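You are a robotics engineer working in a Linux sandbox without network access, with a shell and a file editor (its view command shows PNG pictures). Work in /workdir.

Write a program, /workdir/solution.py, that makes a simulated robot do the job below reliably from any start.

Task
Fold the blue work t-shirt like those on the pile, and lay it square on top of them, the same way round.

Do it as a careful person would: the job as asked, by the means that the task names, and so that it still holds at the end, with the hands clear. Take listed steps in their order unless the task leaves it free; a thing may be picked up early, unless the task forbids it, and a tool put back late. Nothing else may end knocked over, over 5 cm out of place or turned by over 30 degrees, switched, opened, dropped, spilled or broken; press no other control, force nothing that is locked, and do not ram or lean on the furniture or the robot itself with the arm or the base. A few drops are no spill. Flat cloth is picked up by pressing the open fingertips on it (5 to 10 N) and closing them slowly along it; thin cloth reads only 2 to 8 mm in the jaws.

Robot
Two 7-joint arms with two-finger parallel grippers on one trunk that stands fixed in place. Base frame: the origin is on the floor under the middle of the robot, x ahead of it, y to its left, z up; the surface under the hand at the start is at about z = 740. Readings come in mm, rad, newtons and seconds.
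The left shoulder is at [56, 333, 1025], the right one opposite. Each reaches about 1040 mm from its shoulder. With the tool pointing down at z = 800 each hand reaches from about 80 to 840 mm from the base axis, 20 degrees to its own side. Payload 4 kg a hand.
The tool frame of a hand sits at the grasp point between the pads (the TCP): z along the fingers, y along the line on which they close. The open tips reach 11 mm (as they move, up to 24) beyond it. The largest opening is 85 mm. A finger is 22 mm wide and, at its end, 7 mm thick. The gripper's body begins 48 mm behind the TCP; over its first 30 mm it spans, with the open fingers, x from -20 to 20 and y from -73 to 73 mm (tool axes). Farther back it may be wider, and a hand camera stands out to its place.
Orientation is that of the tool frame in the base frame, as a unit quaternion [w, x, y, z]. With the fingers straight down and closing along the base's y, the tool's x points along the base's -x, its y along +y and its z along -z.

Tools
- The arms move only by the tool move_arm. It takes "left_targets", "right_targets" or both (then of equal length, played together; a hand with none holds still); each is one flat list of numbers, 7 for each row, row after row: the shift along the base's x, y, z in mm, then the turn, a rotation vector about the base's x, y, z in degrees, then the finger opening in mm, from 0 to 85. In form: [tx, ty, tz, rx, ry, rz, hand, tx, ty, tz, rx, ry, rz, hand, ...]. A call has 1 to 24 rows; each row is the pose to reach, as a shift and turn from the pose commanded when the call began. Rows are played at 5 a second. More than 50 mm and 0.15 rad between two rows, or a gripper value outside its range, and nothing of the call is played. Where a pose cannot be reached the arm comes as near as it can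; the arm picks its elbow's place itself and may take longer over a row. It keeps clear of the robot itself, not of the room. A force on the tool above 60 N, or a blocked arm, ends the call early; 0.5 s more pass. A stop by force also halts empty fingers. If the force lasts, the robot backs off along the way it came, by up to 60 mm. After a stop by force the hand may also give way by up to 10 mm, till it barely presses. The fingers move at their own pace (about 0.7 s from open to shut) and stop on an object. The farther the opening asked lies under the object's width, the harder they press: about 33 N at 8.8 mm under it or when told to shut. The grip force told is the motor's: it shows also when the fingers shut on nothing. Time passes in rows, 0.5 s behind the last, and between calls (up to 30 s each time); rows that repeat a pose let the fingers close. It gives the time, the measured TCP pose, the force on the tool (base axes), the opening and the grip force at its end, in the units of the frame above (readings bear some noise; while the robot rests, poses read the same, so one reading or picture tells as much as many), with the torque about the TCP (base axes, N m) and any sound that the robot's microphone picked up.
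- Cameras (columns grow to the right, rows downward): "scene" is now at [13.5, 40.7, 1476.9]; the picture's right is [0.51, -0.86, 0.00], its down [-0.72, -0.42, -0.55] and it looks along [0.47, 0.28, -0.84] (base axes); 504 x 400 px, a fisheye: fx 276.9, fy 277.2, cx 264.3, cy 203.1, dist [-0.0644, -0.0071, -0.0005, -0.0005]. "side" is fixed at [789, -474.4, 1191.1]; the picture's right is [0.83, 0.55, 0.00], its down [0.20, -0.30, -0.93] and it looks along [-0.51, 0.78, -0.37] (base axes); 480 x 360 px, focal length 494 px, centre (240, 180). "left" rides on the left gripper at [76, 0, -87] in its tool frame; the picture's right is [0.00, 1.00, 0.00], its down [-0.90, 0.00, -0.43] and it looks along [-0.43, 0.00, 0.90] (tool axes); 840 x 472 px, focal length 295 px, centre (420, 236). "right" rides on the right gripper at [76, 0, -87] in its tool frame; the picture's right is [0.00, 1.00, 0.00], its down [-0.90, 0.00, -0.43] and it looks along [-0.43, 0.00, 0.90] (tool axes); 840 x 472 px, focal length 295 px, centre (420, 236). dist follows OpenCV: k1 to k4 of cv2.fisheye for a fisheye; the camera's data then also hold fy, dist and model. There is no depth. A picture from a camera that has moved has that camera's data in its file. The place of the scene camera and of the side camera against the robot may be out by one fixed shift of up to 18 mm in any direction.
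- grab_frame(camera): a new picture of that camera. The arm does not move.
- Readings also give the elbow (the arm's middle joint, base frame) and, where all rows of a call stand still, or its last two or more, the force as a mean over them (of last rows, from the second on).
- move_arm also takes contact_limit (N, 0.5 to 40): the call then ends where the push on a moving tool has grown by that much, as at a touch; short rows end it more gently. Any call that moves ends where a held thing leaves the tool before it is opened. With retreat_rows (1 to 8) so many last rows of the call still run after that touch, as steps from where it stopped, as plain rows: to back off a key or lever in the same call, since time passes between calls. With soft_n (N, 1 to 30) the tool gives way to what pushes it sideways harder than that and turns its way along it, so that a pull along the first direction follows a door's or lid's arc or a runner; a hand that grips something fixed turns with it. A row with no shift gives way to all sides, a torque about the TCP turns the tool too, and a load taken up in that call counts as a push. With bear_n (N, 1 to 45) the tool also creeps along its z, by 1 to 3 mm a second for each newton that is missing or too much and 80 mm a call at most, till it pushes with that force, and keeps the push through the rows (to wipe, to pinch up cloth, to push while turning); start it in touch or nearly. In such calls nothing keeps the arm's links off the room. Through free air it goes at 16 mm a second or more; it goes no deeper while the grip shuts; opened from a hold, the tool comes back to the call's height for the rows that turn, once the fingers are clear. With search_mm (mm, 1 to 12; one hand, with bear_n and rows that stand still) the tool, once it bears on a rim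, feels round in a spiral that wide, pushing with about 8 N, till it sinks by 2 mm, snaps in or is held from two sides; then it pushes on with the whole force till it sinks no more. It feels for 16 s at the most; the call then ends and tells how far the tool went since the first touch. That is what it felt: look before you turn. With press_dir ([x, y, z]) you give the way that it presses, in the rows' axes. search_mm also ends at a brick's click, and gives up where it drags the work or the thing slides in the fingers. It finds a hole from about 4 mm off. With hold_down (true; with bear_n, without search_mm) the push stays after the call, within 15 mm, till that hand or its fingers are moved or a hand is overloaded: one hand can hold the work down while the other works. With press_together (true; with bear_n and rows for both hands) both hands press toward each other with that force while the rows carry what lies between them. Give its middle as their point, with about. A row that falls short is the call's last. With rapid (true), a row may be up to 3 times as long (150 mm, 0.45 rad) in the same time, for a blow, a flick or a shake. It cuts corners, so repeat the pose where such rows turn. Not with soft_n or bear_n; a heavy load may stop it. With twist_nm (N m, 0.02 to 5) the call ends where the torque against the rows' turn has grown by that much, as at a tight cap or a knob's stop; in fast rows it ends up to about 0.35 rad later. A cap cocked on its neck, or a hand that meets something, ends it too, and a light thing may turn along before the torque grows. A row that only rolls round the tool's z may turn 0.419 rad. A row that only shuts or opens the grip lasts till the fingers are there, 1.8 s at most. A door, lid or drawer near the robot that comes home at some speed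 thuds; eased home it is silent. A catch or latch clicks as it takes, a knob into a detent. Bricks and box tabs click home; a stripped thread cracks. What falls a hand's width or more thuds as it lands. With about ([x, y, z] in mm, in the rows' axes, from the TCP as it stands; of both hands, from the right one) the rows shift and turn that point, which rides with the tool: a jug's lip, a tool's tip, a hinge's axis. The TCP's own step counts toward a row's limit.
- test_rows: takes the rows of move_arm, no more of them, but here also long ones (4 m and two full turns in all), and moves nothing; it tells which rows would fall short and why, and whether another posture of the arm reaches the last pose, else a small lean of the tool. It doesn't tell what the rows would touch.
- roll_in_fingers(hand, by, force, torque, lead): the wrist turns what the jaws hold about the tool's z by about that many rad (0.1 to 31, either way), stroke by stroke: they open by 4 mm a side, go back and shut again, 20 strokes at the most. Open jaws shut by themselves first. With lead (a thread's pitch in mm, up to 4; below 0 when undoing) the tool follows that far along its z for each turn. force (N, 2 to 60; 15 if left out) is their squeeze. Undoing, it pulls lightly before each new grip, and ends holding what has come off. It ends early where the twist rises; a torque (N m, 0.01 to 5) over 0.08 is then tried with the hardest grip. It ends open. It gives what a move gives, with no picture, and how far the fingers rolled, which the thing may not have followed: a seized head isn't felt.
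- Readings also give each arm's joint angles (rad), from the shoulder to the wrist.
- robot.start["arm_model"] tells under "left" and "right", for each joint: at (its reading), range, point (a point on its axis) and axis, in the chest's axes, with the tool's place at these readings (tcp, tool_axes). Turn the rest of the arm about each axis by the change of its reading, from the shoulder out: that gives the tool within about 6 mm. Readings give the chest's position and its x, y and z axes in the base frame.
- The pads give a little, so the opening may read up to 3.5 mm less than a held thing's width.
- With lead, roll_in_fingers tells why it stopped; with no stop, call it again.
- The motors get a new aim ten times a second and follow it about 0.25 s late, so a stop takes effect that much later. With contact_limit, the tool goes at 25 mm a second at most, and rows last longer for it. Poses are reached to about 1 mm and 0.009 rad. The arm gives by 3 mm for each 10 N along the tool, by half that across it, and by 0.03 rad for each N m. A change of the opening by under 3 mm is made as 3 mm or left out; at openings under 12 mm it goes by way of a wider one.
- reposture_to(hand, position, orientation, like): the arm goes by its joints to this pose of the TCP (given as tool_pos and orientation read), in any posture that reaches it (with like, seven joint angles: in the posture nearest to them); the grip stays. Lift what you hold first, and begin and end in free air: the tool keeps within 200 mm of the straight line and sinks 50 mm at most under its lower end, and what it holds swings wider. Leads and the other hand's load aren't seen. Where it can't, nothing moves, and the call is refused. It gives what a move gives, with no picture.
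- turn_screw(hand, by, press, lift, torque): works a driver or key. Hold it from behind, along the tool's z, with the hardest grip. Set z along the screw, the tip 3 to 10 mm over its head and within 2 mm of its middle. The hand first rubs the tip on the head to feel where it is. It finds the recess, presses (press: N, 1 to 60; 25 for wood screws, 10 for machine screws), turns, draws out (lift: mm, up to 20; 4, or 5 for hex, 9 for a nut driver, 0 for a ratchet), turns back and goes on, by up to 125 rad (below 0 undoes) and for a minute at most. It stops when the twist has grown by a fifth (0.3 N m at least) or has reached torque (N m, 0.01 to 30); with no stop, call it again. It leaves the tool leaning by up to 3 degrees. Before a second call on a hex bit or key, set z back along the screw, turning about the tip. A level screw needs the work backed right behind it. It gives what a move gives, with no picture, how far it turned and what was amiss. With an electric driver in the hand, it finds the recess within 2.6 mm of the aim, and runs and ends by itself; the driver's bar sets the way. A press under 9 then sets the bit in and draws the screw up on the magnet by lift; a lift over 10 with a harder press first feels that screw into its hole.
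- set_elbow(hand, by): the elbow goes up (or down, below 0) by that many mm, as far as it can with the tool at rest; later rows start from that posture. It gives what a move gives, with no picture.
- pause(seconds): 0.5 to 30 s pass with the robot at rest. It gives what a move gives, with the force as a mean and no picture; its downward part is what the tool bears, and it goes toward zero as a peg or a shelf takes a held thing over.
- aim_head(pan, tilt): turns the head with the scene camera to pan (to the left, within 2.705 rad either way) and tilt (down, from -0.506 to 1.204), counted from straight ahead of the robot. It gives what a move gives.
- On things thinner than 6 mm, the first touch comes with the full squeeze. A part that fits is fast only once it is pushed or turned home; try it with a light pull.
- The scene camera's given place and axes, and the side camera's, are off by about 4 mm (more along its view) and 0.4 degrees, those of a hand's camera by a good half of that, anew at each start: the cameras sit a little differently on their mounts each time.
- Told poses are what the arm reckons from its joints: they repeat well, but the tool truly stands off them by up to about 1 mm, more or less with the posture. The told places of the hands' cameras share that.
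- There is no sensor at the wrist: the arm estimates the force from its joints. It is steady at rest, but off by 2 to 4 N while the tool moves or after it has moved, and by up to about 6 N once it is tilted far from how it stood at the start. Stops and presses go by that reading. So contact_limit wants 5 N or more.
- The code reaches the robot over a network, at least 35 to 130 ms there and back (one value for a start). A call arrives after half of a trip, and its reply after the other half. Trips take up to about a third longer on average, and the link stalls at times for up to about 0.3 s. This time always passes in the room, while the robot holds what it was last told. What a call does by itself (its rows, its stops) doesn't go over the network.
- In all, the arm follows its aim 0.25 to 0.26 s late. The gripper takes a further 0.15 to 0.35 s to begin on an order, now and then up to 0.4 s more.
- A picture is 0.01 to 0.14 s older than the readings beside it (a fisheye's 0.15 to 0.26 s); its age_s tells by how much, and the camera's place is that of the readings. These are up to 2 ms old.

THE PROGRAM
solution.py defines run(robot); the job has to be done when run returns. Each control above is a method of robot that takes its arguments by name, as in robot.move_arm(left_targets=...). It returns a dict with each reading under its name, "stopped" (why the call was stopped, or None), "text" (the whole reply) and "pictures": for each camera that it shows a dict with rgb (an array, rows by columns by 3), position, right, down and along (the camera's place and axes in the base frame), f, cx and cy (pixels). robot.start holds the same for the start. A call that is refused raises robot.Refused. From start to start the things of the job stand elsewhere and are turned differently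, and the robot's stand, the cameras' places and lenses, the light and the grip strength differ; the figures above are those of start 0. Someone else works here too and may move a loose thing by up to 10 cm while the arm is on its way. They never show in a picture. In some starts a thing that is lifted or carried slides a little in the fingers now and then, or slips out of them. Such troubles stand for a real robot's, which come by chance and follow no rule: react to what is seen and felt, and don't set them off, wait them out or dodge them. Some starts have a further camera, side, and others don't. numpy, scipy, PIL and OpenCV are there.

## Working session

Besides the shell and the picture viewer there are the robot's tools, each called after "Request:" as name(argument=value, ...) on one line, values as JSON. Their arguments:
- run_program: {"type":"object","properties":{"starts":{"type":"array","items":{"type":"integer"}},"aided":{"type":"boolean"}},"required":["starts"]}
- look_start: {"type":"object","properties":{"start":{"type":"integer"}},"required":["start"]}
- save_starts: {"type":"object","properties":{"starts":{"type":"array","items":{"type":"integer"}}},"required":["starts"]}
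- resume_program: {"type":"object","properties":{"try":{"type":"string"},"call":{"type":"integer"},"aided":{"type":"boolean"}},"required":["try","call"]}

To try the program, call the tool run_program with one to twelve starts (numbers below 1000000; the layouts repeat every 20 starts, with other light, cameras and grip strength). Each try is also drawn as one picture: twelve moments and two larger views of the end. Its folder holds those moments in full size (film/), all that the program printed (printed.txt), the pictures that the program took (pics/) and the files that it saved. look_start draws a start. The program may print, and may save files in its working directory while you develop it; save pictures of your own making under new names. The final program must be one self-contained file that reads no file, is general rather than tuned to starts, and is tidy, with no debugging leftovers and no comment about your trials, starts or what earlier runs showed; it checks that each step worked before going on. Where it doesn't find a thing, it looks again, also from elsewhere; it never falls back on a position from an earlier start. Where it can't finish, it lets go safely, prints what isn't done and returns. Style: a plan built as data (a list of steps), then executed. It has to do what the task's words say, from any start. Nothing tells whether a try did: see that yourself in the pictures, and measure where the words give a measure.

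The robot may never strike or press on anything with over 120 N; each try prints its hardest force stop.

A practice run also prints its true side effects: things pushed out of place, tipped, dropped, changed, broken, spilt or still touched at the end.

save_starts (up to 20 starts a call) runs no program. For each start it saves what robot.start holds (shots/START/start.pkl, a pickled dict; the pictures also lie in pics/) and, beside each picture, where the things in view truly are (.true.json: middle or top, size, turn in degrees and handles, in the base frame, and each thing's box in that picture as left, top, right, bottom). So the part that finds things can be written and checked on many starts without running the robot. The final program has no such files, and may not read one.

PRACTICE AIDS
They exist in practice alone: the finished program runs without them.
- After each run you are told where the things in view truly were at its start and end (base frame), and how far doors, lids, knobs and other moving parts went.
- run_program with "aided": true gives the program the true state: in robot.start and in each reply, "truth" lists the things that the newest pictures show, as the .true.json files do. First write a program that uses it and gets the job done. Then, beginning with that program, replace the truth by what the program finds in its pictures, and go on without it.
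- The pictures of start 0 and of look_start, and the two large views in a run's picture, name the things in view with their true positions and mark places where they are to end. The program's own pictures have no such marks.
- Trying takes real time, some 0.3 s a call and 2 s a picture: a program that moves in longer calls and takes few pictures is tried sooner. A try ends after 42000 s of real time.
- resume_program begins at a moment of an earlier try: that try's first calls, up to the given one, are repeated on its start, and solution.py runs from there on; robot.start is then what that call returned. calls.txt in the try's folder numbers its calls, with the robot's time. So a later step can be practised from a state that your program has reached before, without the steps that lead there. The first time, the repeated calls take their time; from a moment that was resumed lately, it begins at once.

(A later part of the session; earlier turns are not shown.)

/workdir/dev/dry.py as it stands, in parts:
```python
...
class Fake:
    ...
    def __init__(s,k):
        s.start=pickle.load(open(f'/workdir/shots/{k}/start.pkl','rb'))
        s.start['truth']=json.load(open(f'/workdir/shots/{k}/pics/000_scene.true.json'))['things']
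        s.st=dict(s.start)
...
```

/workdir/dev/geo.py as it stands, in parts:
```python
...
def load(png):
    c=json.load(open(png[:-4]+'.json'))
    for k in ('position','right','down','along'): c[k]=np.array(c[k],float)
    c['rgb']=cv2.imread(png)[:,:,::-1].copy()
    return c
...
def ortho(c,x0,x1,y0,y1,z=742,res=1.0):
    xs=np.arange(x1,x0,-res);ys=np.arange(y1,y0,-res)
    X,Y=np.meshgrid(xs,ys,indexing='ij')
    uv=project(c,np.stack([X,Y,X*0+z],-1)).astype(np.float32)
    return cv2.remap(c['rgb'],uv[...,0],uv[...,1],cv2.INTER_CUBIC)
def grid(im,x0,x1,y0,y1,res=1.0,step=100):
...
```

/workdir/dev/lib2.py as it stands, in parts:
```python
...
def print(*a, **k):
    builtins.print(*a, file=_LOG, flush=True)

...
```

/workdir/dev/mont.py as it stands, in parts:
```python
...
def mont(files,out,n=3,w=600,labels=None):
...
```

View /workdir/start0/pics/000_scene.png

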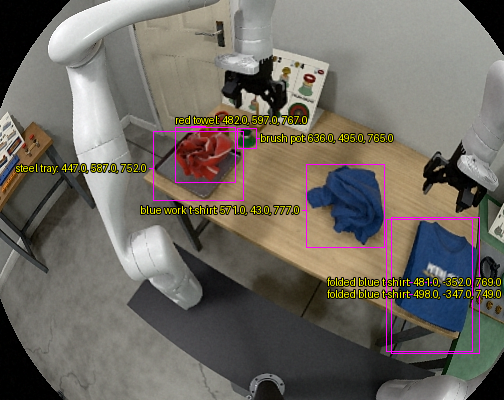

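View /workdir/start0/pics/000_side.png

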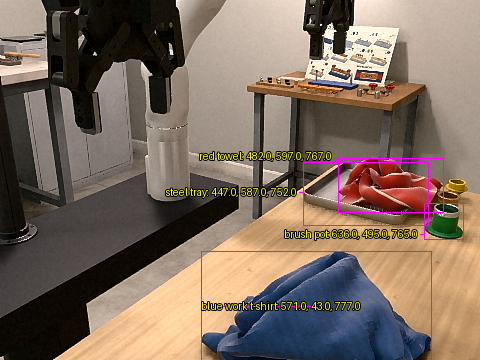

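```bash
cd /workdir; cat dev/stages.py dev/views.py dev/mont.py; ls runs/007_start12 runs/007_start12/pics runs/008_start12/pics runs/012_start4/pics; cat runs/007_start12/log.txt | cut -c1-220; cat dev/e6.py dev/e7.py
```

```text
import sys,glob; sys.path.insert(0,'/workdir/dev')
from geo import *; from mont import mont
OFF = {0:(0,0),1:(0,-400),2:(-50,-150),3:(0,-100),4:(-100,-100),5:(-100,-100),6:(-50,-450),7:(-50,-350),8:(0,0),9:(-100,-100),10:(0,-300),11:(0,0),12:(0,-100),13:(0,0),14:(-100,-100),15:(50,-550),16:(-100,-100),17:(0,0),18:(-100,-400),19:(-100,-450)}
# usage: stages.py RUN idx,idx,.. width start...
run=sys.argv[1]; idx=[int(i) for i in sys.argv[2].split(',')]; w=int(sys.argv[3])
ims=[];lab=[]
for k in sys.argv[4:]:
    fs=sorted(glob.glob(f'/workdir/runs/{run}_start{k}/pics/*_scene.png'))
    dx,dy=OFF[int(k)%20]
    for i in idx:
        if i>=len(fs): ims.append(np.zeros((385,500,3),np.uint8)); lab.append('-'); continue
        c=load(fs[i]); c['position']=c['position']-[dx,dy,0]
        ims.append(grid(ortho(c,250,1020,-520,480,745,2.0),250,1020,-520,480,2.0)); lab.append(f'{k}:{i}')
mont(ims,'/workdir/v/m.png',len(idx),w,lab)
import sys,glob; sys.path.insert(0,'/workdir/dev')
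from geo import *; from mont import mont
OFF = {0:(0,0),1:(0,-400),2:(-50,-150),3:(0,-100),4:(-100,-100),5:(-100,-100),6:(-50,-450),7:(-50,-350),8:(0,0),9:(-100,-100),10:(0,-300),11:(0,0),12:(0,-100),13:(0,0),14:(-100,-100),15:(50,-550),16:(-100,-100),17:(0,0),18:(-100,-400),19:(-100,-450)}
# usage: views.py cols width y0 y1 file...
n,w,y0,y1=map(int,sys.argv[1:5]); ims=[];lab=[]
for f in sys.argv[5:]:
    k=int(f.split('_start')[1].split('/')[0]); dx,dy=OFF[k%20]
    c=load(f); c['position']=c['position']-[dx,dy,0]
    o=ortho(c,270,1010,y0,y1,748,1.0); o=np.clip(255*(o/255.)**0.75,0,255).astype(np.uint8)
    ims.append(grid(o,270,1010,y0,y1,1.0)); lab.append(f'{k}:'+f.split('/')[-1][:-4])
mont(ims,'/workdir/v/m.png',n,w,lab)
import sys,cv2,numpy as np,glob,os
def mont(files,out,n=3,w=600,labels=None):
    ims=[]
    for i,f in enumerate(files):
        im=cv2.imread(f) if isinstance(f,str) else f
        im=cv2.resize(im,(w,int(im.shape[0]*w/im.shape[1])),interpolation=cv2.INTER_AREA if im.shape[1]>w else cv2.INTER_CUBIC)
        lab=labels[i] if labels else (('/'.join(f.split('/')[-3::2])) if isinstance(f,str) else str(i))
        cv2.putText(im,lab,(4,16),0,0.5,(0,0,0),3);cv2.putText(im,lab,(4,16),0,0.5,(0,255,255),1)
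        ims.append(im)
    rows=[]
    for k in range(0,len(ims),n):
        r=ims[k:k+n];h=max(i.shape[0] for i in r)
        r=[np.pad(i,((0,h-i.shape[0]),(0,0),(0,0))) for i in r]
        while len(r)<n: r.append(r[0]*0)
        rows.append(np.hstack(r))
    cv2.imwrite(out,np.vstack(rows))
if __name__=='__main__':
    mont(sys.argv[3:],'/workdir/v/m.png',int(sys.argv[1]),int(sys.argv[2]))
runs/007_start12:
calls.txt
film
film.png
log.txt
pics
printed.txt
solution.py

runs/007_start12/pics:
000_left.json
000_left.png
000_right.json
000_right.png
000_scene.json
000_scene.png
000_side.json
000_side.png
015_scene.json
015_scene.png
021_scene.json
021_scene.png
025_scene.json
025_scene.png
033_scene.json
033_scene.png
042_scene.json
042_scene.png
051_scene.json
051_scene.png
060_scene.json
060_scene.png
067_scene.json
067_scene.png
068_side.json
068_side.png
074_right.json
074_right.png
075_scene.json
075_scene.png

runs/008_start12/pics:
026_scene.json
026_scene.png
034_right.json
034_right.png
046_right.json
046_right.png
059_right.json
059_right.png
071_right.json
071_right.png
083_right.json
083_right.png

runs/012_start4/pics:
064_scene.json
064_scene.png
071_right.json
071_right.png
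079_right.json
079_right.png
087_scene.json
087_scene.png
088_side.json
088_side.png
094_right.json
094_right.png
101_right.json
101_right.png
[post] real 7 t 10.5  | l [414, 197, 1080] F [-1.8, -1.1, -0.6] w 85.2 g 0.0 | r [435, -148, 1101] F [-0.2, -0.2, 0.3] w 85.2 g 0.1
[post] real 15 t 19.9  | l [414, 198, 1080] F [-1.8, -1.1, -0.5] w 85.2 g 0.0 | r [435, -149, 1101] F [2.0, -1.8, -1.5] w 85.2 g 0.1
[go] real 17 t 21.6  | l [470, 146, 920] F [-1.2, -0.4, -0.2] w 39.6 g 0.0 | r [368, -38, 920] F [2.8, -0.3, 1.3] w 39.6 g 0.1
[down] real 46 t 23.1  | l [470, 146, 767] F [-1.2, -1.7, -0.2] w 39.6 g 0.1 | r [369, -38, 766] F [1.5, 0.7, 0.0] w 39.6 g 0.0
[fingers] real 138 t 24.7  | l [472, 144, 766] F [-2.2, -3.2, 7.6] w 4.4 g 23.9 | r [369, -38, 766] F [-0.7, -0.7, 6.6] w 3.6 g 23.7
[lay1] real 349 t 30.3  | l [566, 311, 1055] F [-1.4, -1.0, 0.4] w 4.0 g 23.7 | r [568, -227, 1024] F [0.8, -0.2, -1.6] w 3.6 g 24.2
[lay1] real 422 t 32.4  | l [679, 232, 786] F [-0.9, -0.9, 0.8] w 4.0 g 23.1 | r [690, -231, 847] F [-0.1, 0.8, 1.8] w 3.6 g 24.3
[fingers] real 465 t 33.7  | l [679, 232, 786] F [-0.8, -0.4, 0.3] w 40.0 g 0.1 | r [690, -231, 847] F [-0.1, 1.0, 1.9] w 40.4 g 0.1
[go] real 515 t 36.9  | l [429, 232, 996] F [-2.2, -1.9, -0.6] w 40.0 g 0.1 | r [432, -260, 997] F [1.2, 0.5, 0.4] w 40.4 g 0.0
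   truth {'centre': [620, 0, 753], 'top_z': 825, 'own_corners': [[386, -196, 742], [388, 207, 742], [668, 250, 750], [680, -256, 741]], 'lies_open': 0.54, 'neck': [642, 64, 742]}
[down] real 554 t 40.8  | l [400, 194, 766] F [-1.0, -0.4, 7.2] w 34.5 g 0.5 | r [400, -182, 767] F [2.3, -0.7, 6.0] w 31.2 g 0.9
[fingers] real 743 t 46.3  | l [399, 194, 768] F [-0.8, -0.9, 6.4] w 3.6 g 4.5 | r [400, -182, 768] F [3.6, -1.6, 5.7] w 6.0 g 6.9
[lift] real 929 t 52.3  | l [930, 99, 1428] F [-1.0, -0.5, 0.5] w 2.0 g 24.0 | r [928, -318, 1426] F [2.3, 0.1, 2.0] w 4.8 g 3.7
[lay2] real 1097 t 58.9  | l [358, 157, 814] F [-0.6, -1.2, -1.7] w 2.0 g 24.0 | r [357, -260, 812] F [1.7, 0.6, -0.1] w 3.2 g 24.0
[lay2] real 1125 t 59.8  | l [330, 159, 784] F [-1.8, -0.9, 0.4] w 2.0 g 24.1 | r [328, -259, 783] F [2.6, 0.3, 0.0] w 3.2 g 24.2
   truth {'centre': [631, -57, 746], 'top_z': 774, 'own_corners': [[314, -268, 743], [313, 136, 748], [798, 161, 741], [791, -296, 744]], 'lies_open': 0.85, 'neck': [934, -56, 742]}
[go] real 1216 t 62.8  | l [330, 159, 789] F [0.0, -2.2, 0.4] w 2.0 g 23.7 | r [327, -258, 788] F [2.3, 2.2, 0.7] w 3.2 g 23.8
[corners] real 1283 t 65.0  | l [330, 21, 776] F [-1.8, -1.0, -0.2] w 2.0 g 24.2 | r [327, -121, 776] F [3.3, -0.7, 2.4] w 3.2 g 24.0
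[fingers] real 1324 t 66.3  | l [330, 21, 777] F [-1.9, -1.3, 0.3] w 31.6 g 0.0 | r [327, -120, 775] F [2.4, 0.0, 1.3] w 32.0 g 0.0
[up] real 1346 t 67.2  | l [330, 21, 867] F [-1.1, -0.7, -0.3] w 32.0 g 0.1 | r [328, -121, 865] F [1.7, 0.6, -0.1] w 32.0 g 0.0
[away] real 1358 t 70.4  | l [399, 301, 1099] F [-1.0, -0.7, -2.1] w 32.0 g 0.0 | r [428, -430, 1097] F [1.1, -0.1, 0.3] w 32.0 g 0.0
   truth {'centre': [611, -58, 747], 'top_z': 790, 'own_corners': [[303, -147, 756], [300, 56, 747], [771, 149, 741], [759, -285, 744]], 'lies_open': 0.71, 'neck': [915, -52, 742]}
[down] real 1383 t 74.4  | l [399, 301, 1099] F [-0.2, -0.3, 0.0] w 32.0 g 0.0 | r [790, -255, 767] F [1.4, -1.1, 1.6] w 29.6 g 0.2
[fingers] real 1540 t 79.9  | l [399, 301, 1099] F [-0.1, -0.4, -0.1] w 32.0 g 0.0 | r [791, -254, 767] F [1.3, 0.3, 6.6] w 4.4 g 7.9
[sleeve] real 1634 t 83.3  | l [399, 301, 1099] F [-1.1, -0.8, -0.7] w 32.0 g 0.1 | r [793, -113, 774] F [1.9, 0.0, 2.2] w 4.0 g 7.0
[fingers] real 1673 t 84.6  | l [399, 301, 1099] F [-1.1, -0.9, -0.8] w 32.0 g 0.0 | r [793, -114, 774] F [2.1, 0.2, 1.0] w 32.0 g 0.2
[up] real 1697 t 85.7  | l [399, 301, 1099] F [-0.5, -1.0, -0.6] w 32.0 g 0.1 | r [793, -114, 863] F [1.3, 0.8, 1.7] w 32.0 g 0.0
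[away] real 1700 t 89.4  | l [400, 301, 1098] F [-2.9, -1.9, -1.3] w 32.0 g 0.1 | r [429, -432, 1095] F [0.2, 0.6, 1.2] w 32.0 g 0.0
   truth {'centre': [613, -40, 749], 'top_z': 790, 'own_corners': [[305, -149, 758], [300, 56, 747], [771, 149, 741], [755, -210, 741]], 'lies_open': 0.63, 'neck': [919, -46, 742]}
[down] real 1712 t 94.0  | l [400, 301, 1098] F [-1.3, -0.6, -1.9] w 32.0 g 0.1 | r [797, 155, 768] F [-0.4, -0.7, 3.4] w 35.2 g 0.4
[fingers] real 1763 t 95.8  | l [400, 301, 1098] F [-1.7, -0.5, -1.9] w 32.0 g 0.1 | r [797, 155, 768] F [0.8, 0.3, 5.5] w 2.9 g 24.1
[sleeve] real 1843 t 98.4  | l [400, 301, 1098] F [-1.6, -0.4, -1.9] w 32.0 g 0.1 | r [795, 9, 777] F [1.2, -0.1, 3.5] w 2.9 g 24.5
[fingers] real 1901 t 100.2  | l [400, 301, 1098] F [-1.7, -0.5, -2.0] w 32.0 g 0.2 | r [795, 9, 774] F [1.9, -0.6, -0.1] w 32.0 g 0.1
[up] real 1924 t 101.3  | l [400, 301, 1098] F [-1.6, -0.7, -2.3] w 32.0 g 0.0 | r [794, 8, 864] F [1.0, -2.0, 0.8] w 32.0 g 0.1
[away] real 1928 t 105.4  | l [400, 301, 1098] F [-2.3, -1.0, -1.1] w 32.0 g 0.1 | r [429, -432, 1096] F [1.8, -0.4, 0.0] w 32.0 g 0.0
   truth {'centre': [613, -55, 749], 'top_z': 790, 'own_corners': [[305, -149, 758], [300, 56, 748], [773, 89, 741], [755, -210, 741]], 'lies_open': 0.55, 'neck': [914, -41, 742]}
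[down] real 1937 t 109.2  | l [400, 301, 1098] F [-1.9, 0.0, -1.2] w 32.0 g 0.0 | r [320, -47, 768] F [0.8, -0.5, 1.4] w 34.8 g 0.1
[fingers] real 1975 t 110.6  | l [400, 301, 1098] F [-1.9, 0.0, -1.1] w 32.0 g 0.1 | r [320, -48, 767] F [1.3, -0.6, 4.7] w 4.0 g 23.8
[hemfold] real 2116 t 114.8  | l [400, 301, 1098] F [-0.8, 0.1, -0.7] w 32.0 g 0.0 | r [843, -42, 790] F [-0.3, -1.6, 0.8] w 3.6 g 23.7
[fingers] real 2176 t 116.9  | l [400, 301, 1098] F [-1.0, 0.1, -0.7] w 32.0 g 0.1 | r [842, -43, 788] F [1.7, -1.2, 0.9] w 31.6 g 0.0
[up] real 2204 t 117.8  | l [400, 301, 1098] F [-0.7, 0.3, -0.5] w 32.0 g 0.0 | r [842, -43, 879] F [3.4, -1.0, 0.5] w 31.6 g 0.0
[away] real 2207 t 121.4  | l [400, 301, 1098] F [-1.5, 0.1, 0.5] w 32.0 g 0.1 | r [428, -431, 1098] F [2.3, 2.2, -1.1] w 31.6 g 0.0
   truth {'centre': [702, -51, 753], 'top_z': 808, 'own_corners': [[623, -45, 758], [667, -20, 748], [789, 92, 741], [762, -211, 741]], 'lies_open': 0.38, 'neck': [925, -44, 742]}
[down] real 2227 t 125.4  | l [400, 301, 1098] F [-0.9, -0.1, 0.0] w 32.0 g 0.1 | r [603, -45, 781] F [1.2, -0.4, 0.2] w 49.7 g 0.0
[fingers] real 2330 t 128.7  | l [400, 301, 1098] F [-0.9, -0.2, 0.0] w 32.0 g 0.2 | r [603, -45, 769] F [1.8, -0.7, 5.1] w 1.2 g 23.7
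[carry] real 2453 t 134.1  | l [400, 301, 1098] F [-0.6, -0.3, 0.4] w 32.0 g 0.0 | r [701, -247, 1213] F [1.9, 0.4, -0.1] w 1.2 g 23.5
[carry] real 2520 t 137.6  | l [400, 301, 1098] F [-0.7, -0.6, 0.8] w 32.0 g 0.1 | r [620, -452, 1217] F [0.5, 0.1, 0.7] w 1.2 g 24.0
[lay] real 2635 t 142.8  | l [400, 301, 1098] F [-1.4, -1.2, 1.4] w 32.0 g 0.0 | r [312, -451, 813] F [1.7, 0.2, 0.5] w 1.2 g 24.1
[fingers] real 2671 t 144.3  | l [400, 301, 1098] F [-1.7, -1.3, 1.5] w 32.0 g 0.0 | r [312, -451, 813] F [0.7, -0.2, 0.5] w 45.2 g 0.0
[up] real 2694 t 145.5  | l [400, 301, 1098] F [-1.4, -1.2, 0.4] w 32.0 g 0.1 | r [311, -452, 932] F [2.6, 0.1, -0.2] w 45.2 g 0.1
[go] real 2698 t 148.8  | l [400, 301, 1098] F [-1.5, -1.5, -0.9] w 32.0 g 0.1 | r [430, -452, 1148] F [2.9, -0.7, 0.6] w 85.2 g 0.1
   truth {'centre': [662, -284, 769], 'top_z': 838, 'own_corners': [[336, -455, 782], [650, -317, 766], [675, -83, 741], [792, -351, 741]], 'lies_open': 0.34, 'neck': [860, -128, 742]}

def sides(g):
    dx, dy = 0, -100
    T = lambda x, y, z: np.array([x + dx, y + dy, z], float)
    V = lambda: view(g, T(560, 0, 1230), park=T(380, 480, 1100))
    g.go(left=(T(330, 258, 792), 70), right=(T(330, -158, 792), -70))
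    g.go(left=over(T(330, 258, 0), T(330, 120, 0), 50, z0=790), right=over(T(330, -158, 0), T(330, -25, 0), 50, z0=790), step=30, tag="corners")
    release(g, HANDS)
    b, a, A, B, N = corners(V())
    u = unit((a + b) / 2 - N); l = np.array([u[1], -u[0]]); l *= np.sign(l[1])
    for s, uu, pv in ((1, 232, 248), (1, 110, 235), (-1, 125, 255), (-1, 235, 225)):
        p = N + u * uu + l * s * pv
        q = p - l * s * 2 * (pv - 138)
        pinch(g, {"right": (p, bearing("right", p))}, talk=uu == 232)
        g.go(right=(g.pos["right"] + [0, 0, 8],)); g.fingers(["right"], 0)
        g.go(right=over(p, q, 0.9 * (pv - 138)), step=30, tag="sleeve")
        release(g, ["right"])
        V()

def carry(g):
    dx, dy = -100, -100
    T = lambda x, y, z: np.array([x + dx, y + dy, z], float)
    view(g, T(640, 0, 1200))
    p = np.array([530.0, -70.0]); toward = np.array([1.0, 0])
    pinch(g, {"right": (p, 90)}, 50, 740, top=10)
    g.go(right=[(P(p + toward * 30, 850),), (P(p + toward * 120, 1000),)], tag="carry"); g.pic("scene")
    g.go(right=[(P(p + toward * 150, 1180),), (T(620, -352, 1190), -90)], hold=3, tag="carry")
    g.pic("scene"); g.pic("side")
    g.go(right=[(T(660, -352, 1170),), (T(650, -352, 1140),), (T(560, -352, 1075),), (T(380, -352, 880),), (T(320, -352, 815),)], step=35, tag="lay")
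    release(g, ["right"], 45, 120)
    view(g, T(430, -352, 1150))

def run(robot):
    g = Rig(robot)
    (sides if robot.start["t"] < 100 else carry)(g)

def run(robot):
    g = Rig(robot)
    dx, dy = -100, -100
    T = lambda x, y, z: np.array([x + dx, y + dy, z], float)
    V = lambda: view(g, T(520, 0, 1230))
    p = T(650, 20, 0)[:2]
    g.go(right=[(P(p, 900), 0, 85, 0), (P(p, 785),)])
    g.go(right=(P(p, 740),), contact_limit=5, step=10, tag="touch")
    g.go(right=(g.pos["right"] + [-240, 0, 0],), step=15, bear_n=4, tag="slide")
    g.go(right=(g.pos["right"] + [0, 0, 100],))
    t = V()
    c = np.array(t["centre"][:2])
    p = c + [-10, 135]
    pinch(g, {"left": (p, 0)}, 50, 740, top=10)
    g.go(left=(P(p + [0, 130], 772),), step=20, tag="drag")
    release(g, ["left"], 40)
    view(g, T(430, 0, 1230), park=T(380, 480, 1100))
```

```bash
cd /workdir; cat shots/15/pics/000_scene.true.json; python3 - <<'E'
import pickle
s=pickle.load(open('/workdir/shots/15/start.pkl','rb'))
print(s.keys()); print(s['text'][:3000])
E
```

```text
{"time_s": 0.0, "things": [{"name": "blue work t-shirt", "centre": [611.0, -512.0, 777.0], "corners": [[491.0, -611.0, 751.0], [690.0, -568.0, 798.0], [731.0, -414.0, 742.0], [554.0, -368.0, 741.0]], "top_z": 848.0, "own_corners": [[508.0, -539.0, 742.0], [610.0, -478.0, 742.0], [536.0, -387.0, 741.0], [556.0, -562.0, 741.0]], "lies_open": 0.14, "neck": [732.0, -425.0, 742.0], "box": [212, 209, 289, 266]}, {"name": "red towel", "centre": [533.0, 47.0, 767.0], "corners": [[465.0, 108.0, 770.0], [459.0, -55.0, 745.0], [637.0, -32.0, 760.0], [627.0, 164.0, 741.0]], "top_z": 815.0, "own_corners": [[503.0, 68.0, 745.0], [459.0, -55.0, 745.0], [609.0, 3.0, 768.0], [627.0, 164.0, 741.0]], "lies_open": 0.25, "box": [91, 283, 171, 356]}, {"name":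 "steel tray", "centre": [497.0, 37.0, 752.0], "size": [260.0, 225.0, 25.0], "yaw": -90.0, "tilt": 0, "foot_top_z": [740.0, 765.0], "box": [88, 281, 195, 389]}, {"name": "pot strainer", "centre": [670.0, 41.0, 760.0], "size": [48.0, 48.0, 40.0], "yaw": -90.0, "tilt": 0, "foot_top_z": [740.0, 780.0], "box": [109, 284, 123, 300]}, {"name": "brush pot", "centre": [686.0, -55.0, 765.0], "size": [71.0, 71.0, 50.0], "yaw": -90.0, "tilt": 0, "foot_top_z": [740.0, 790.0], "box": [128, 269, 149, 292]}, {"name": "pot brush", "centre": [784.0, -45.0, 802.0], "size": [13.0, 13.0, 118.0], "yaw": -90.0, "tilt": 0, "foot_top_z": [743.0, 861.0], "box": [116, 245, 128, 265]}, {"name": "pot funnel", "centre": [670.0, 123.0, 762.0], "size": [48.0, 48.0, 44.0], "yaw": -90.0, "tilt": 0, "foot_top_z": [740.0, 784.0], "box": [92, 294, 106, 310]}, {"name": "dust lid", "centre": [758.0, 37.0, 750.0], "size": [35.0, 35.0, 20.0], "yaw": -90.0, "tilt": 0, "foot_top_z": [740.0, 760.0], "box": [107, 275, 118, 285]}, {"name": "brush block", "centre": [784.0, -45.0, 753.0], "size": [54.0, 54.0, 27.0], "yaw": -90.0, "tilt": 0, "foot_top_z": [740.0, 767.0], "box": [117, 254, 137, 276]}, {"name": "folded blue t-shirt", "centre": [531.0, -902.0, 769.0], "size": [286.0, 372.0, 20.0], "yaw": -89.0, "tilt": 0, "foot_top_z": [760.0, 779.0], "box": [287, 177, 375, 223]}, {"name": "folded blue t-shirt", "centre": [548.0, -897.0, 749.0], "size": [286.0, 372.0, 20.0], "yaw": -91.0, "tilt": 0, "foot_top_z": [736.0, 762.0], "box": [284, 195, 319, 230]}]}dict_keys(['stopped', 'text', 't', 'left_tool_pos', 'left_orientation', 'left_wrist_force', 'left_moment', 'left_grip_width', 'left_finger_force', 'left_joint angles', 'left_elbow', 'right_tool_pos', 'right_orientation', 'right_wrist_force', 'right_moment', 'right_grip_width',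 'right_finger_force', 'right_joint angles', 'right_elbow', 'chest position', 'chest axes', 'head pan, tilt', 'pictures', 'arm_model'])
t: 0.0
left_tool_pos: [542.2, -32.9, 1063.2]
left_orientation: [0.0, 0.0, 1.0, 0.0]
left_wrist_force: [0.0, 0.0, 0.0]
left_moment: [0.0, 0.0, 0.0]
left_grip_width: 85.1
left_finger_force: 0.1
left_joint angles: [0.663, 0.768, 0.061, 0.656, -0.042, 1.719, 2.517]
left_elbow: [294.1, 153.9, 1327.0]
right_tool_pos: [468.0, -589.7, 1018.2]
right_orientation: [0.0, 0.0, 1.0, 0.0]
right_wrist_force: [0.0, 0.0, 0.0]
right_moment: [0.0, 0.0, 0.0]
right_grip_width: 85.1
right_finger_force: 0.0
right_joint angles: [-0.246, 0.461, 0.513, 1.398, -0.227, 1.34, -2.375]
right_elbow: [242.1, -381.9, 1400.2]
chest position: [-0.1, -0.1, 1024.8]
chest axes: [[1.0, 0.0, 0.0], [0.0, 1.0, 0.0], [0.0, 0.0, 1.0]]
head pan, tilt: [-0.705, 0.672]
```

```bash
cd /workdir; python3 dev/views.py 3 560 -330 470 runs/008_start12/pics/034_right.png runs/008_start12/pics/046_right.png runs/008_start12/pics/059_right.png runs/008_start12/pics/071_right.png runs/008_start12/pics/083_right.png; cp v/m.png v/a.png;  python3 dev/views.py 2 800 -530 330 runs/012_start4/pics/071_right.png runs/012_start4/pics/079_right.png runs/012_start4/pics/094_right.png runs/012_start4/pics/101_right.png; cp v/m.png v/b.png
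```

```text
(no output)
```

View /workdir/v/a.png

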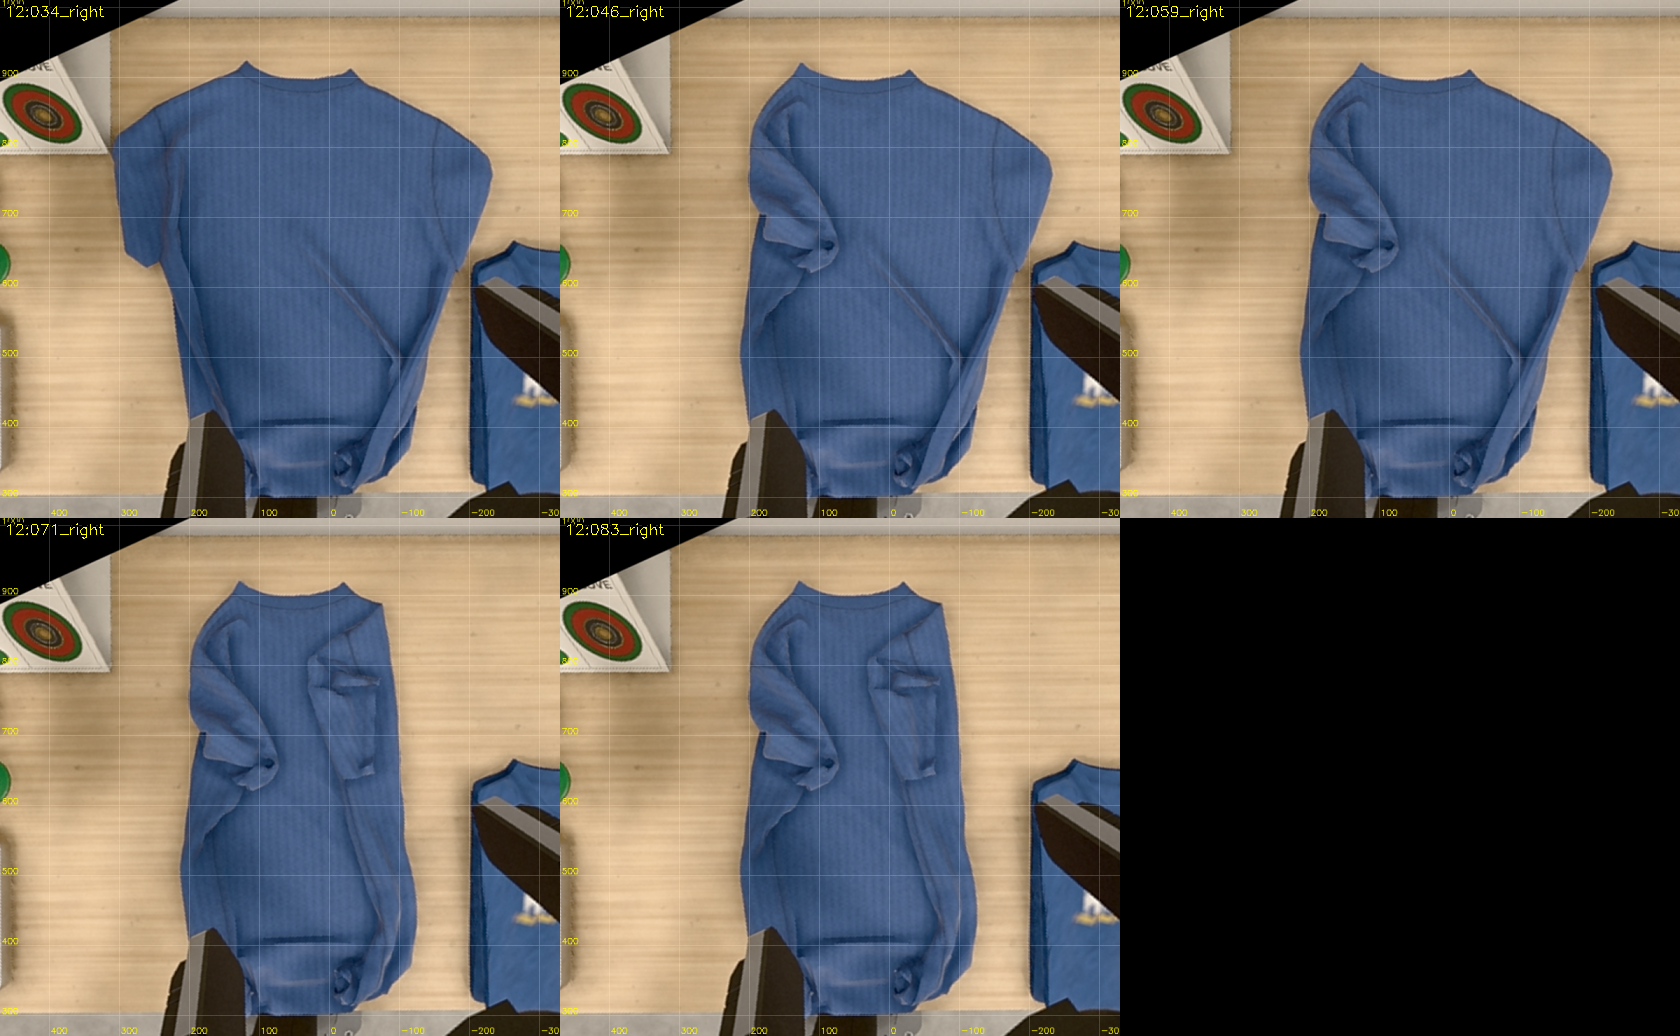

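View /workdir/v/b.png

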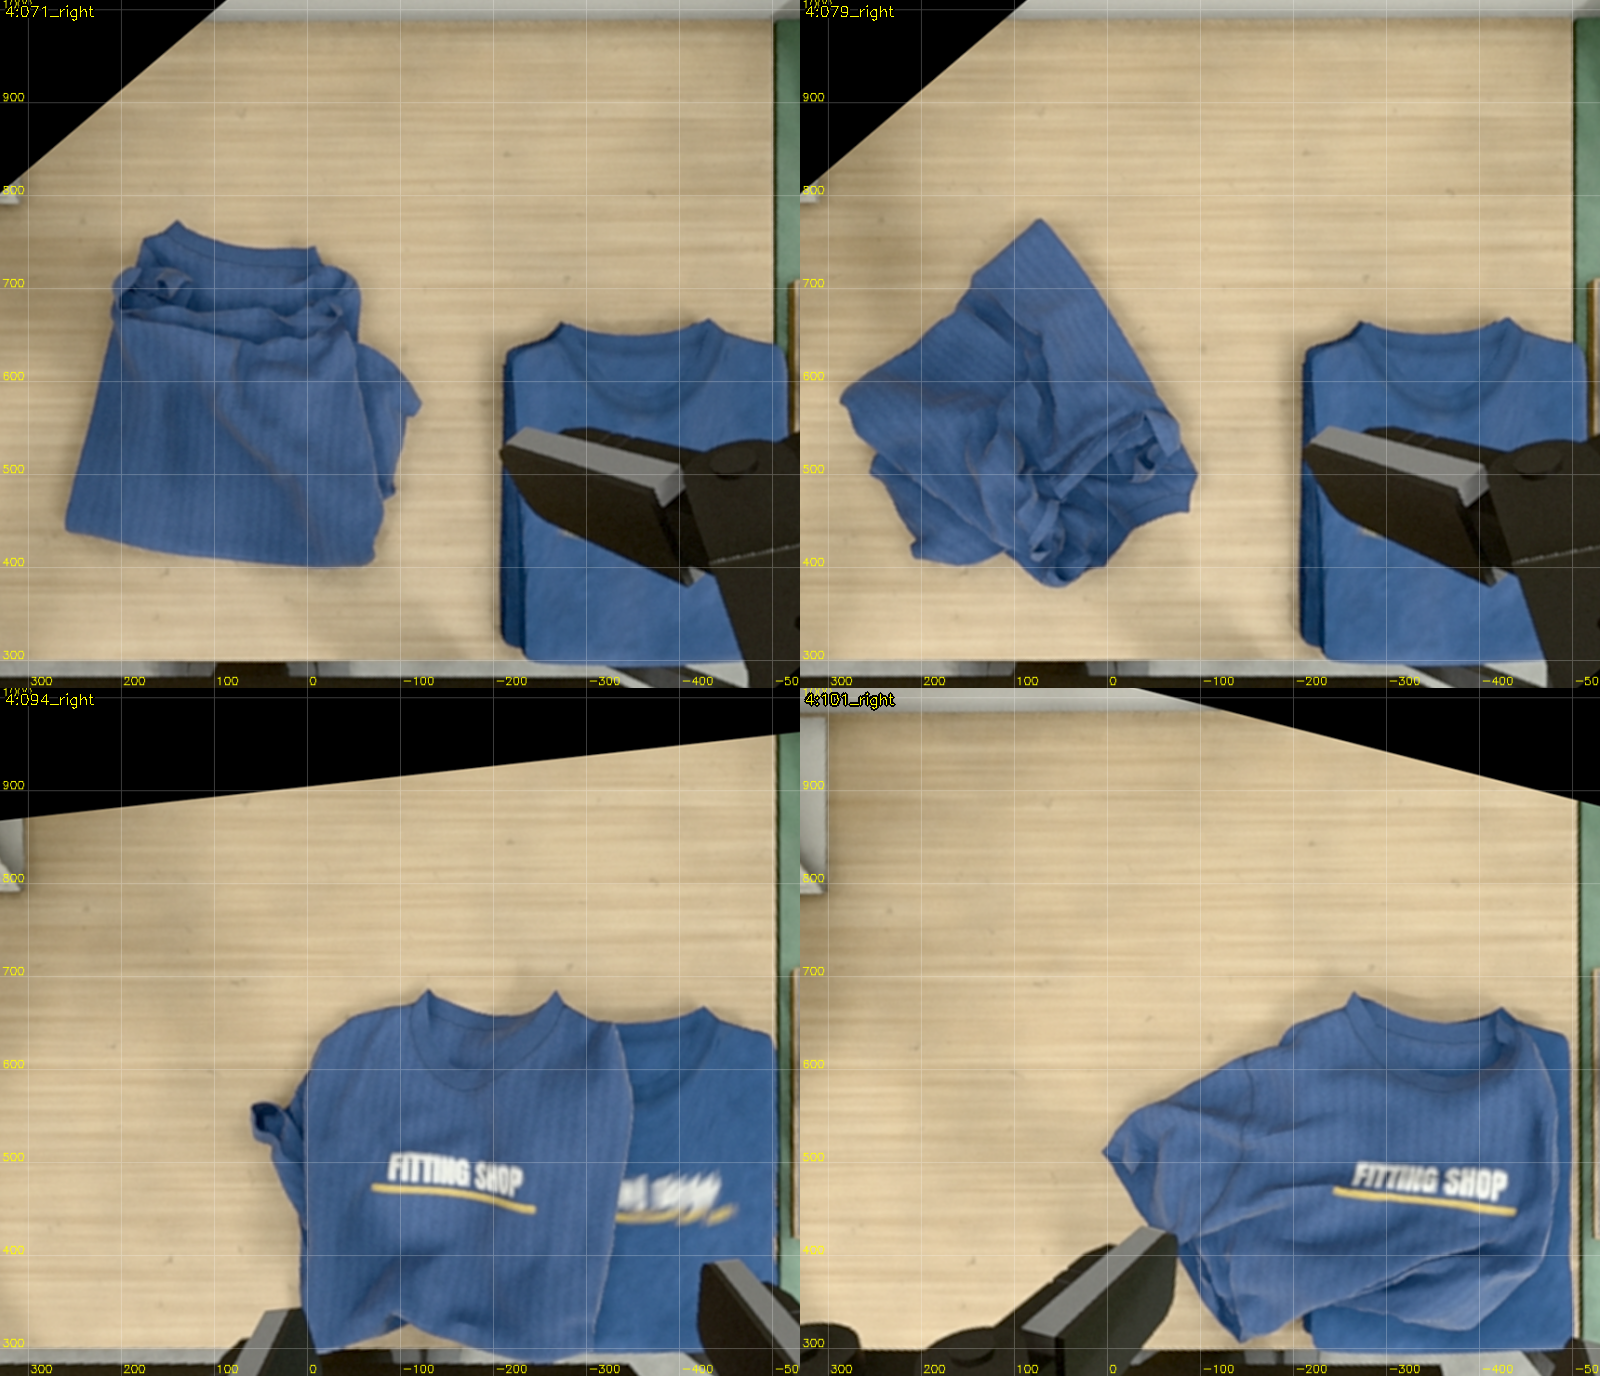

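```bash
cd /workdir; cat > /tmp/h.py <<'E'
import sys; sys.path.insert(0,'/workdir/dev')
from geo import *; from mont import mont
ims=[];lab=[]
for k in (0,3,8,12,15,6,19,1):
    for cam in ('left',):
        c=load(f'/workdir/shots/{k}/pics/000_{cam}.png'); t=json.load(open(f'/workdir/shots/{k}/pics/000_scene.true.json'))['things']
        w=[x for x in t if 'work' in x['name']][0]; cx,cy=w['centre'][:2]
        c=load(f'/workdir/shots/{k}/pics/000_scene.png')
        o=grid(ortho(c,cx-220,cx+220,cy-220,cy+220,750,1.0),cx-220,cx+220,cy-220,cy+220)
        for i,p in enumerate(w['own_corners']+[w['neck']]):
            cv2.putText(o,'baABN'[i],(int(cy+220-p[1])-5,int(cx+220-p[0])+5),0,0.6,(0,0,255),2)
        ims.append(o);lab.append(str(k))
mont(ims,'/workdir/v/a.png',4,400,lab)
E
python3 /tmp/h.py; python3 dev/mont.py 2 840 runs/012_start4/pics/094_right.png runs/012_start4/pics/101_right.png shots/15/pics/000_right.png shots/6/pics/000_right.png
```

```text
(no output)
```

View /workdir/v/a.png

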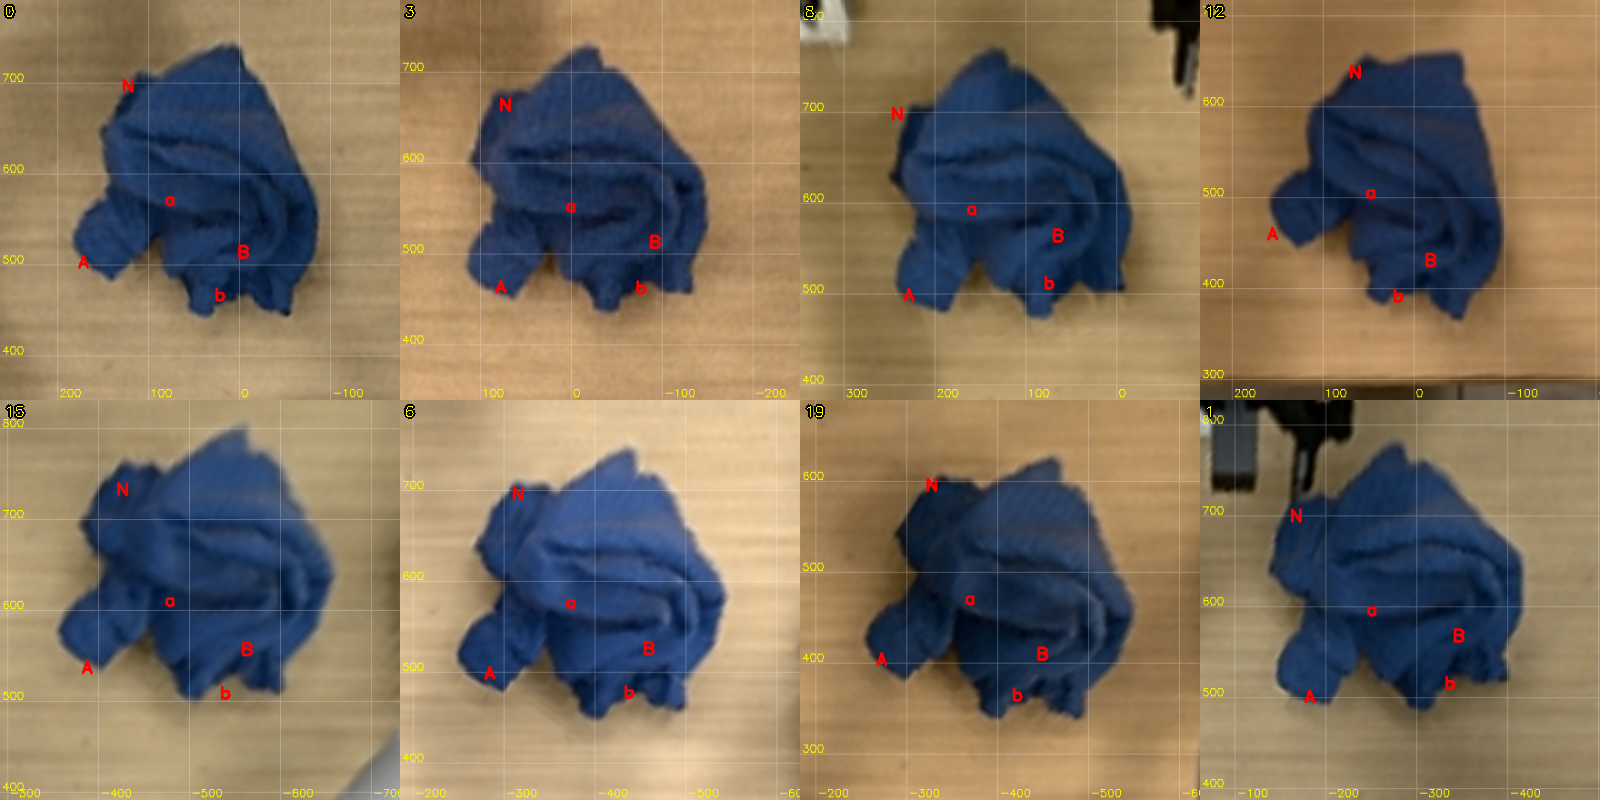

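View /workdir/v/m.png

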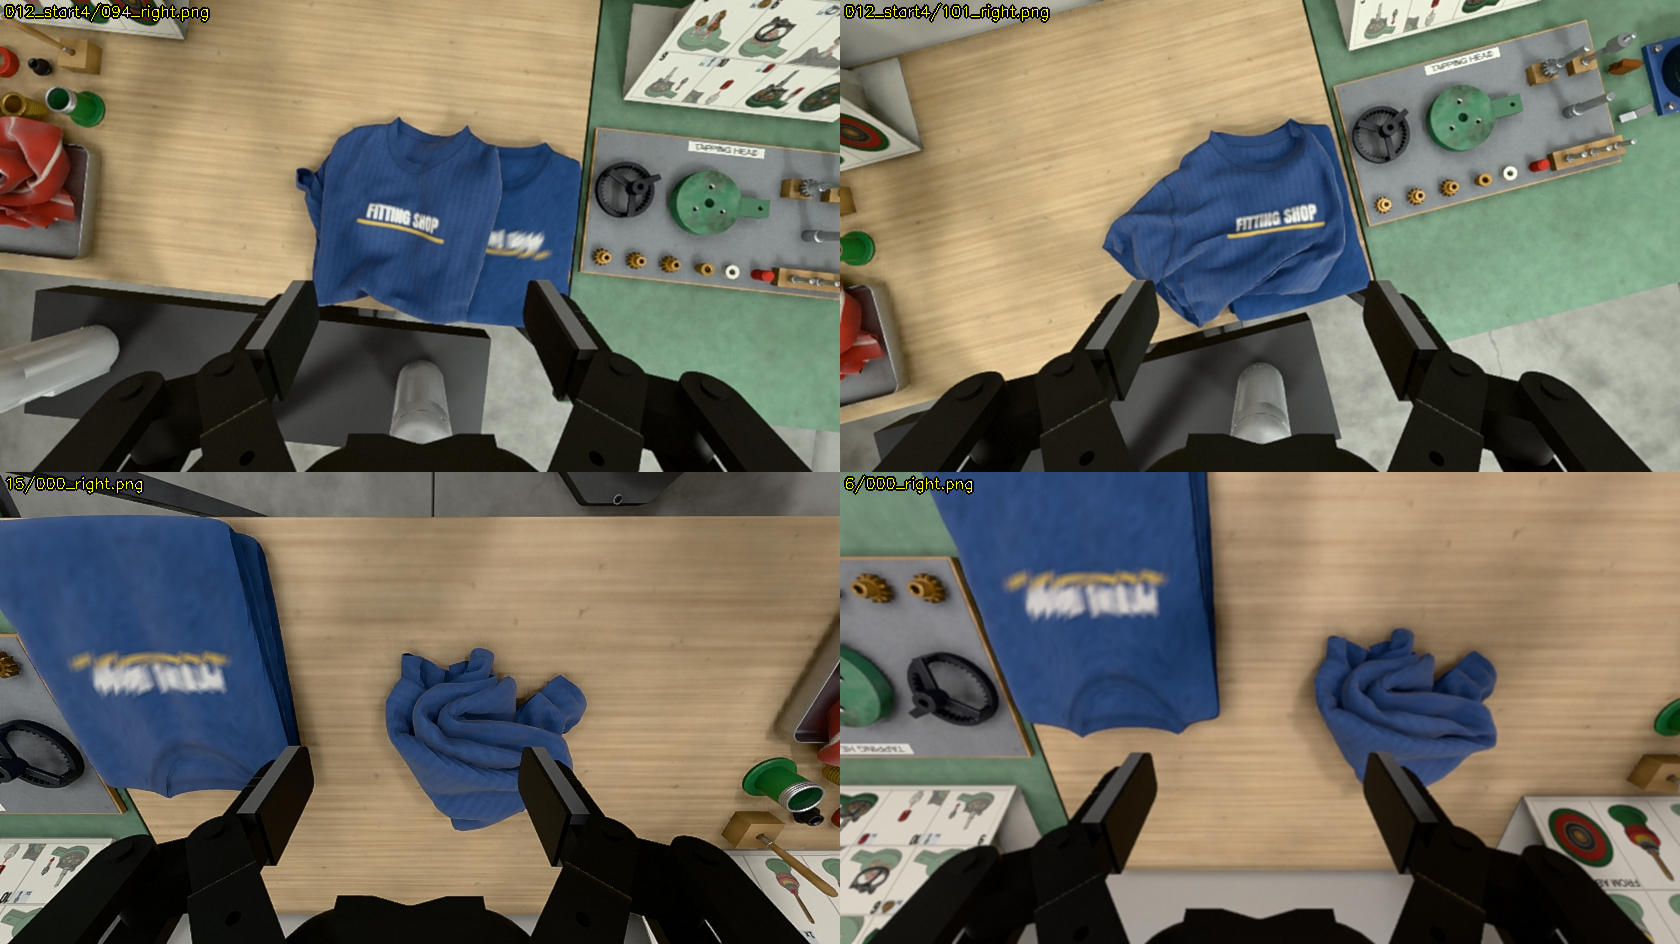

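```bash
cd /workdir; cat > /tmp/h.py <<'E'
import sys; sys.path.insert(0,'/workdir/dev')
from geo import *; from mont import mont
OFF = {0:(0,0),1:(0,-400),2:(-50,-150),3:(0,-100),4:(-100,-100),5:(-100,-100),6:(-50,-450),7:(-50,-350),8:(0,0),9:(-100,-100),10:(0,-300),11:(0,0),12:(0,-100),13:(0,0),14:(-100,-100),15:(50,-550),16:(-100,-100),17:(0,0),18:(-100,-400),19:(-100,-450)}
for k in range(20):
    c=load(f'/workdir/shots/{k}/pics/000_right.png'); t=json.load(open(f'/workdir/shots/{k}/pics/000_scene.true.json'))['things']
    print(k,np.round(c['position']-[*OFF[k],0]),[(np.array(x['centre'])-[*OFF[k],0],x['yaw']) for x in t if 'folded' in x['name']])
ims=[];lab=[]
for f,k in (('runs/012_start4/pics/101_right.png',4),('runs/012_start4/pics/094_right.png',4),('shots/6/pics/000_right.png',6)):
    c=load('/workdir/'+f); c['position']=c['position']-[*OFF[k],0]; print(c['position'])
    for z in (740,779):
        ims.append(grid(ortho(c,270,750,-600,-420,z,0.6),270,750,-600,-420,0.6,20)); lab.append(f'{k} z{z}')
mont(ims,'/workdir/v/a.png',6,300,lab)
E
python3 /tmp/h.py
```

```text
0 [ 363. -140. 1170.] [(array([ 481., -352.,  769.]), -89.0), (array([ 498., -347.,  749.]), -91.0)]
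1 [ 344.  -65. 1205.] []
2 [ 460.  -94. 1143.] [(array([ 481., -352.,  769.]), -89.0), (array([ 498., -347.,  749.]), -91.0)]
3 [ 437.  -77. 1130.] [(array([ 481., -352.,  769.]), -89.0), (array([ 498., -347.,  749.]), -91.0)]
4 [ 452.  -66. 1146.] [(array([ 481., -352.,  769.]), -89.0), (array([ 498., -347.,  749.]), -91.0)]
5 [ 441.  -94. 1203.] [(array([ 481., -352.,  769.]), -89.0), (array([ 498., -347.,  749.]), -91.0)]
6 [ 427. -150. 1146.] [(array([ 481., -352.,  769.]), -89.0), (array([ 498., -347.,  749.]), -91.0)]
7 [ 374. -133. 1180.] [(array([ 481., -352.,  769.]), -89.0), (array([ 498., -347.,  749.]), -91.0)]
8 [ 379.  -75. 1139.] [(array([ 481., -352.,  769.]), -89.0), (array([ 498., -347.,  749.]), -91.0)]
9 [ 496. -169. 1142.] [(array([ 481., -352.,  769.]), -89.0), (array([ 498., -347.,  749.]), -91.0)]
10 [ 400.  -96. 1194.] [(array([ 481., -352.,  769.]), -89.0), (array([ 498., -347.,  749.]), -91.0)]
11 [ 448. -142. 1117.] [(array([ 481., -352.,  769.]), -89.0), (array([ 498., -347.,  749.]), -91.0)]
12 [ 360.  -48. 1187.] []
13 [ 370. -112. 1194.] [(array([ 481., -352.,  769.]), -89.0), (array([ 498., -347.,  749.]), -91.0)]
14 [ 460.  -48. 1156.] [(array([ 481., -352.,  769.]), -89.0), (array([ 498., -347.,  749.]), -91.0)]
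15 [ 341.  -39. 1104.] [(array([ 481., -352.,  769.]), -89.0), (array([ 498., -347.,  749.]), -91.0)]
16 [ 452.  -69. 1185.] [(array([ 481., -352.,  769.]), -89.0), (array([ 498., -347.,  749.]), -91.0)]
17 [ 358. -153. 1145.] [(array([ 481., -352.,  769.]), -89.0), (array([ 498., -347.,  749.]), -91.0)]
18 [ 436.  -72. 1153.] [(array([ 481., -352.,  769.]), -89.0), (array([ 498., -347.,  749.]), -91.0)]
19 [ 517.  -95. 1143.] [(array([ 481., -352.,  769.]), -89.0), (array([ 498., -347.,  749.]), -91.0)]
[ 460.3 -307.5 1340.3]
[ 460.1 -196.1 1335.8]
[ 426.8 -150.2 1145.6]
```

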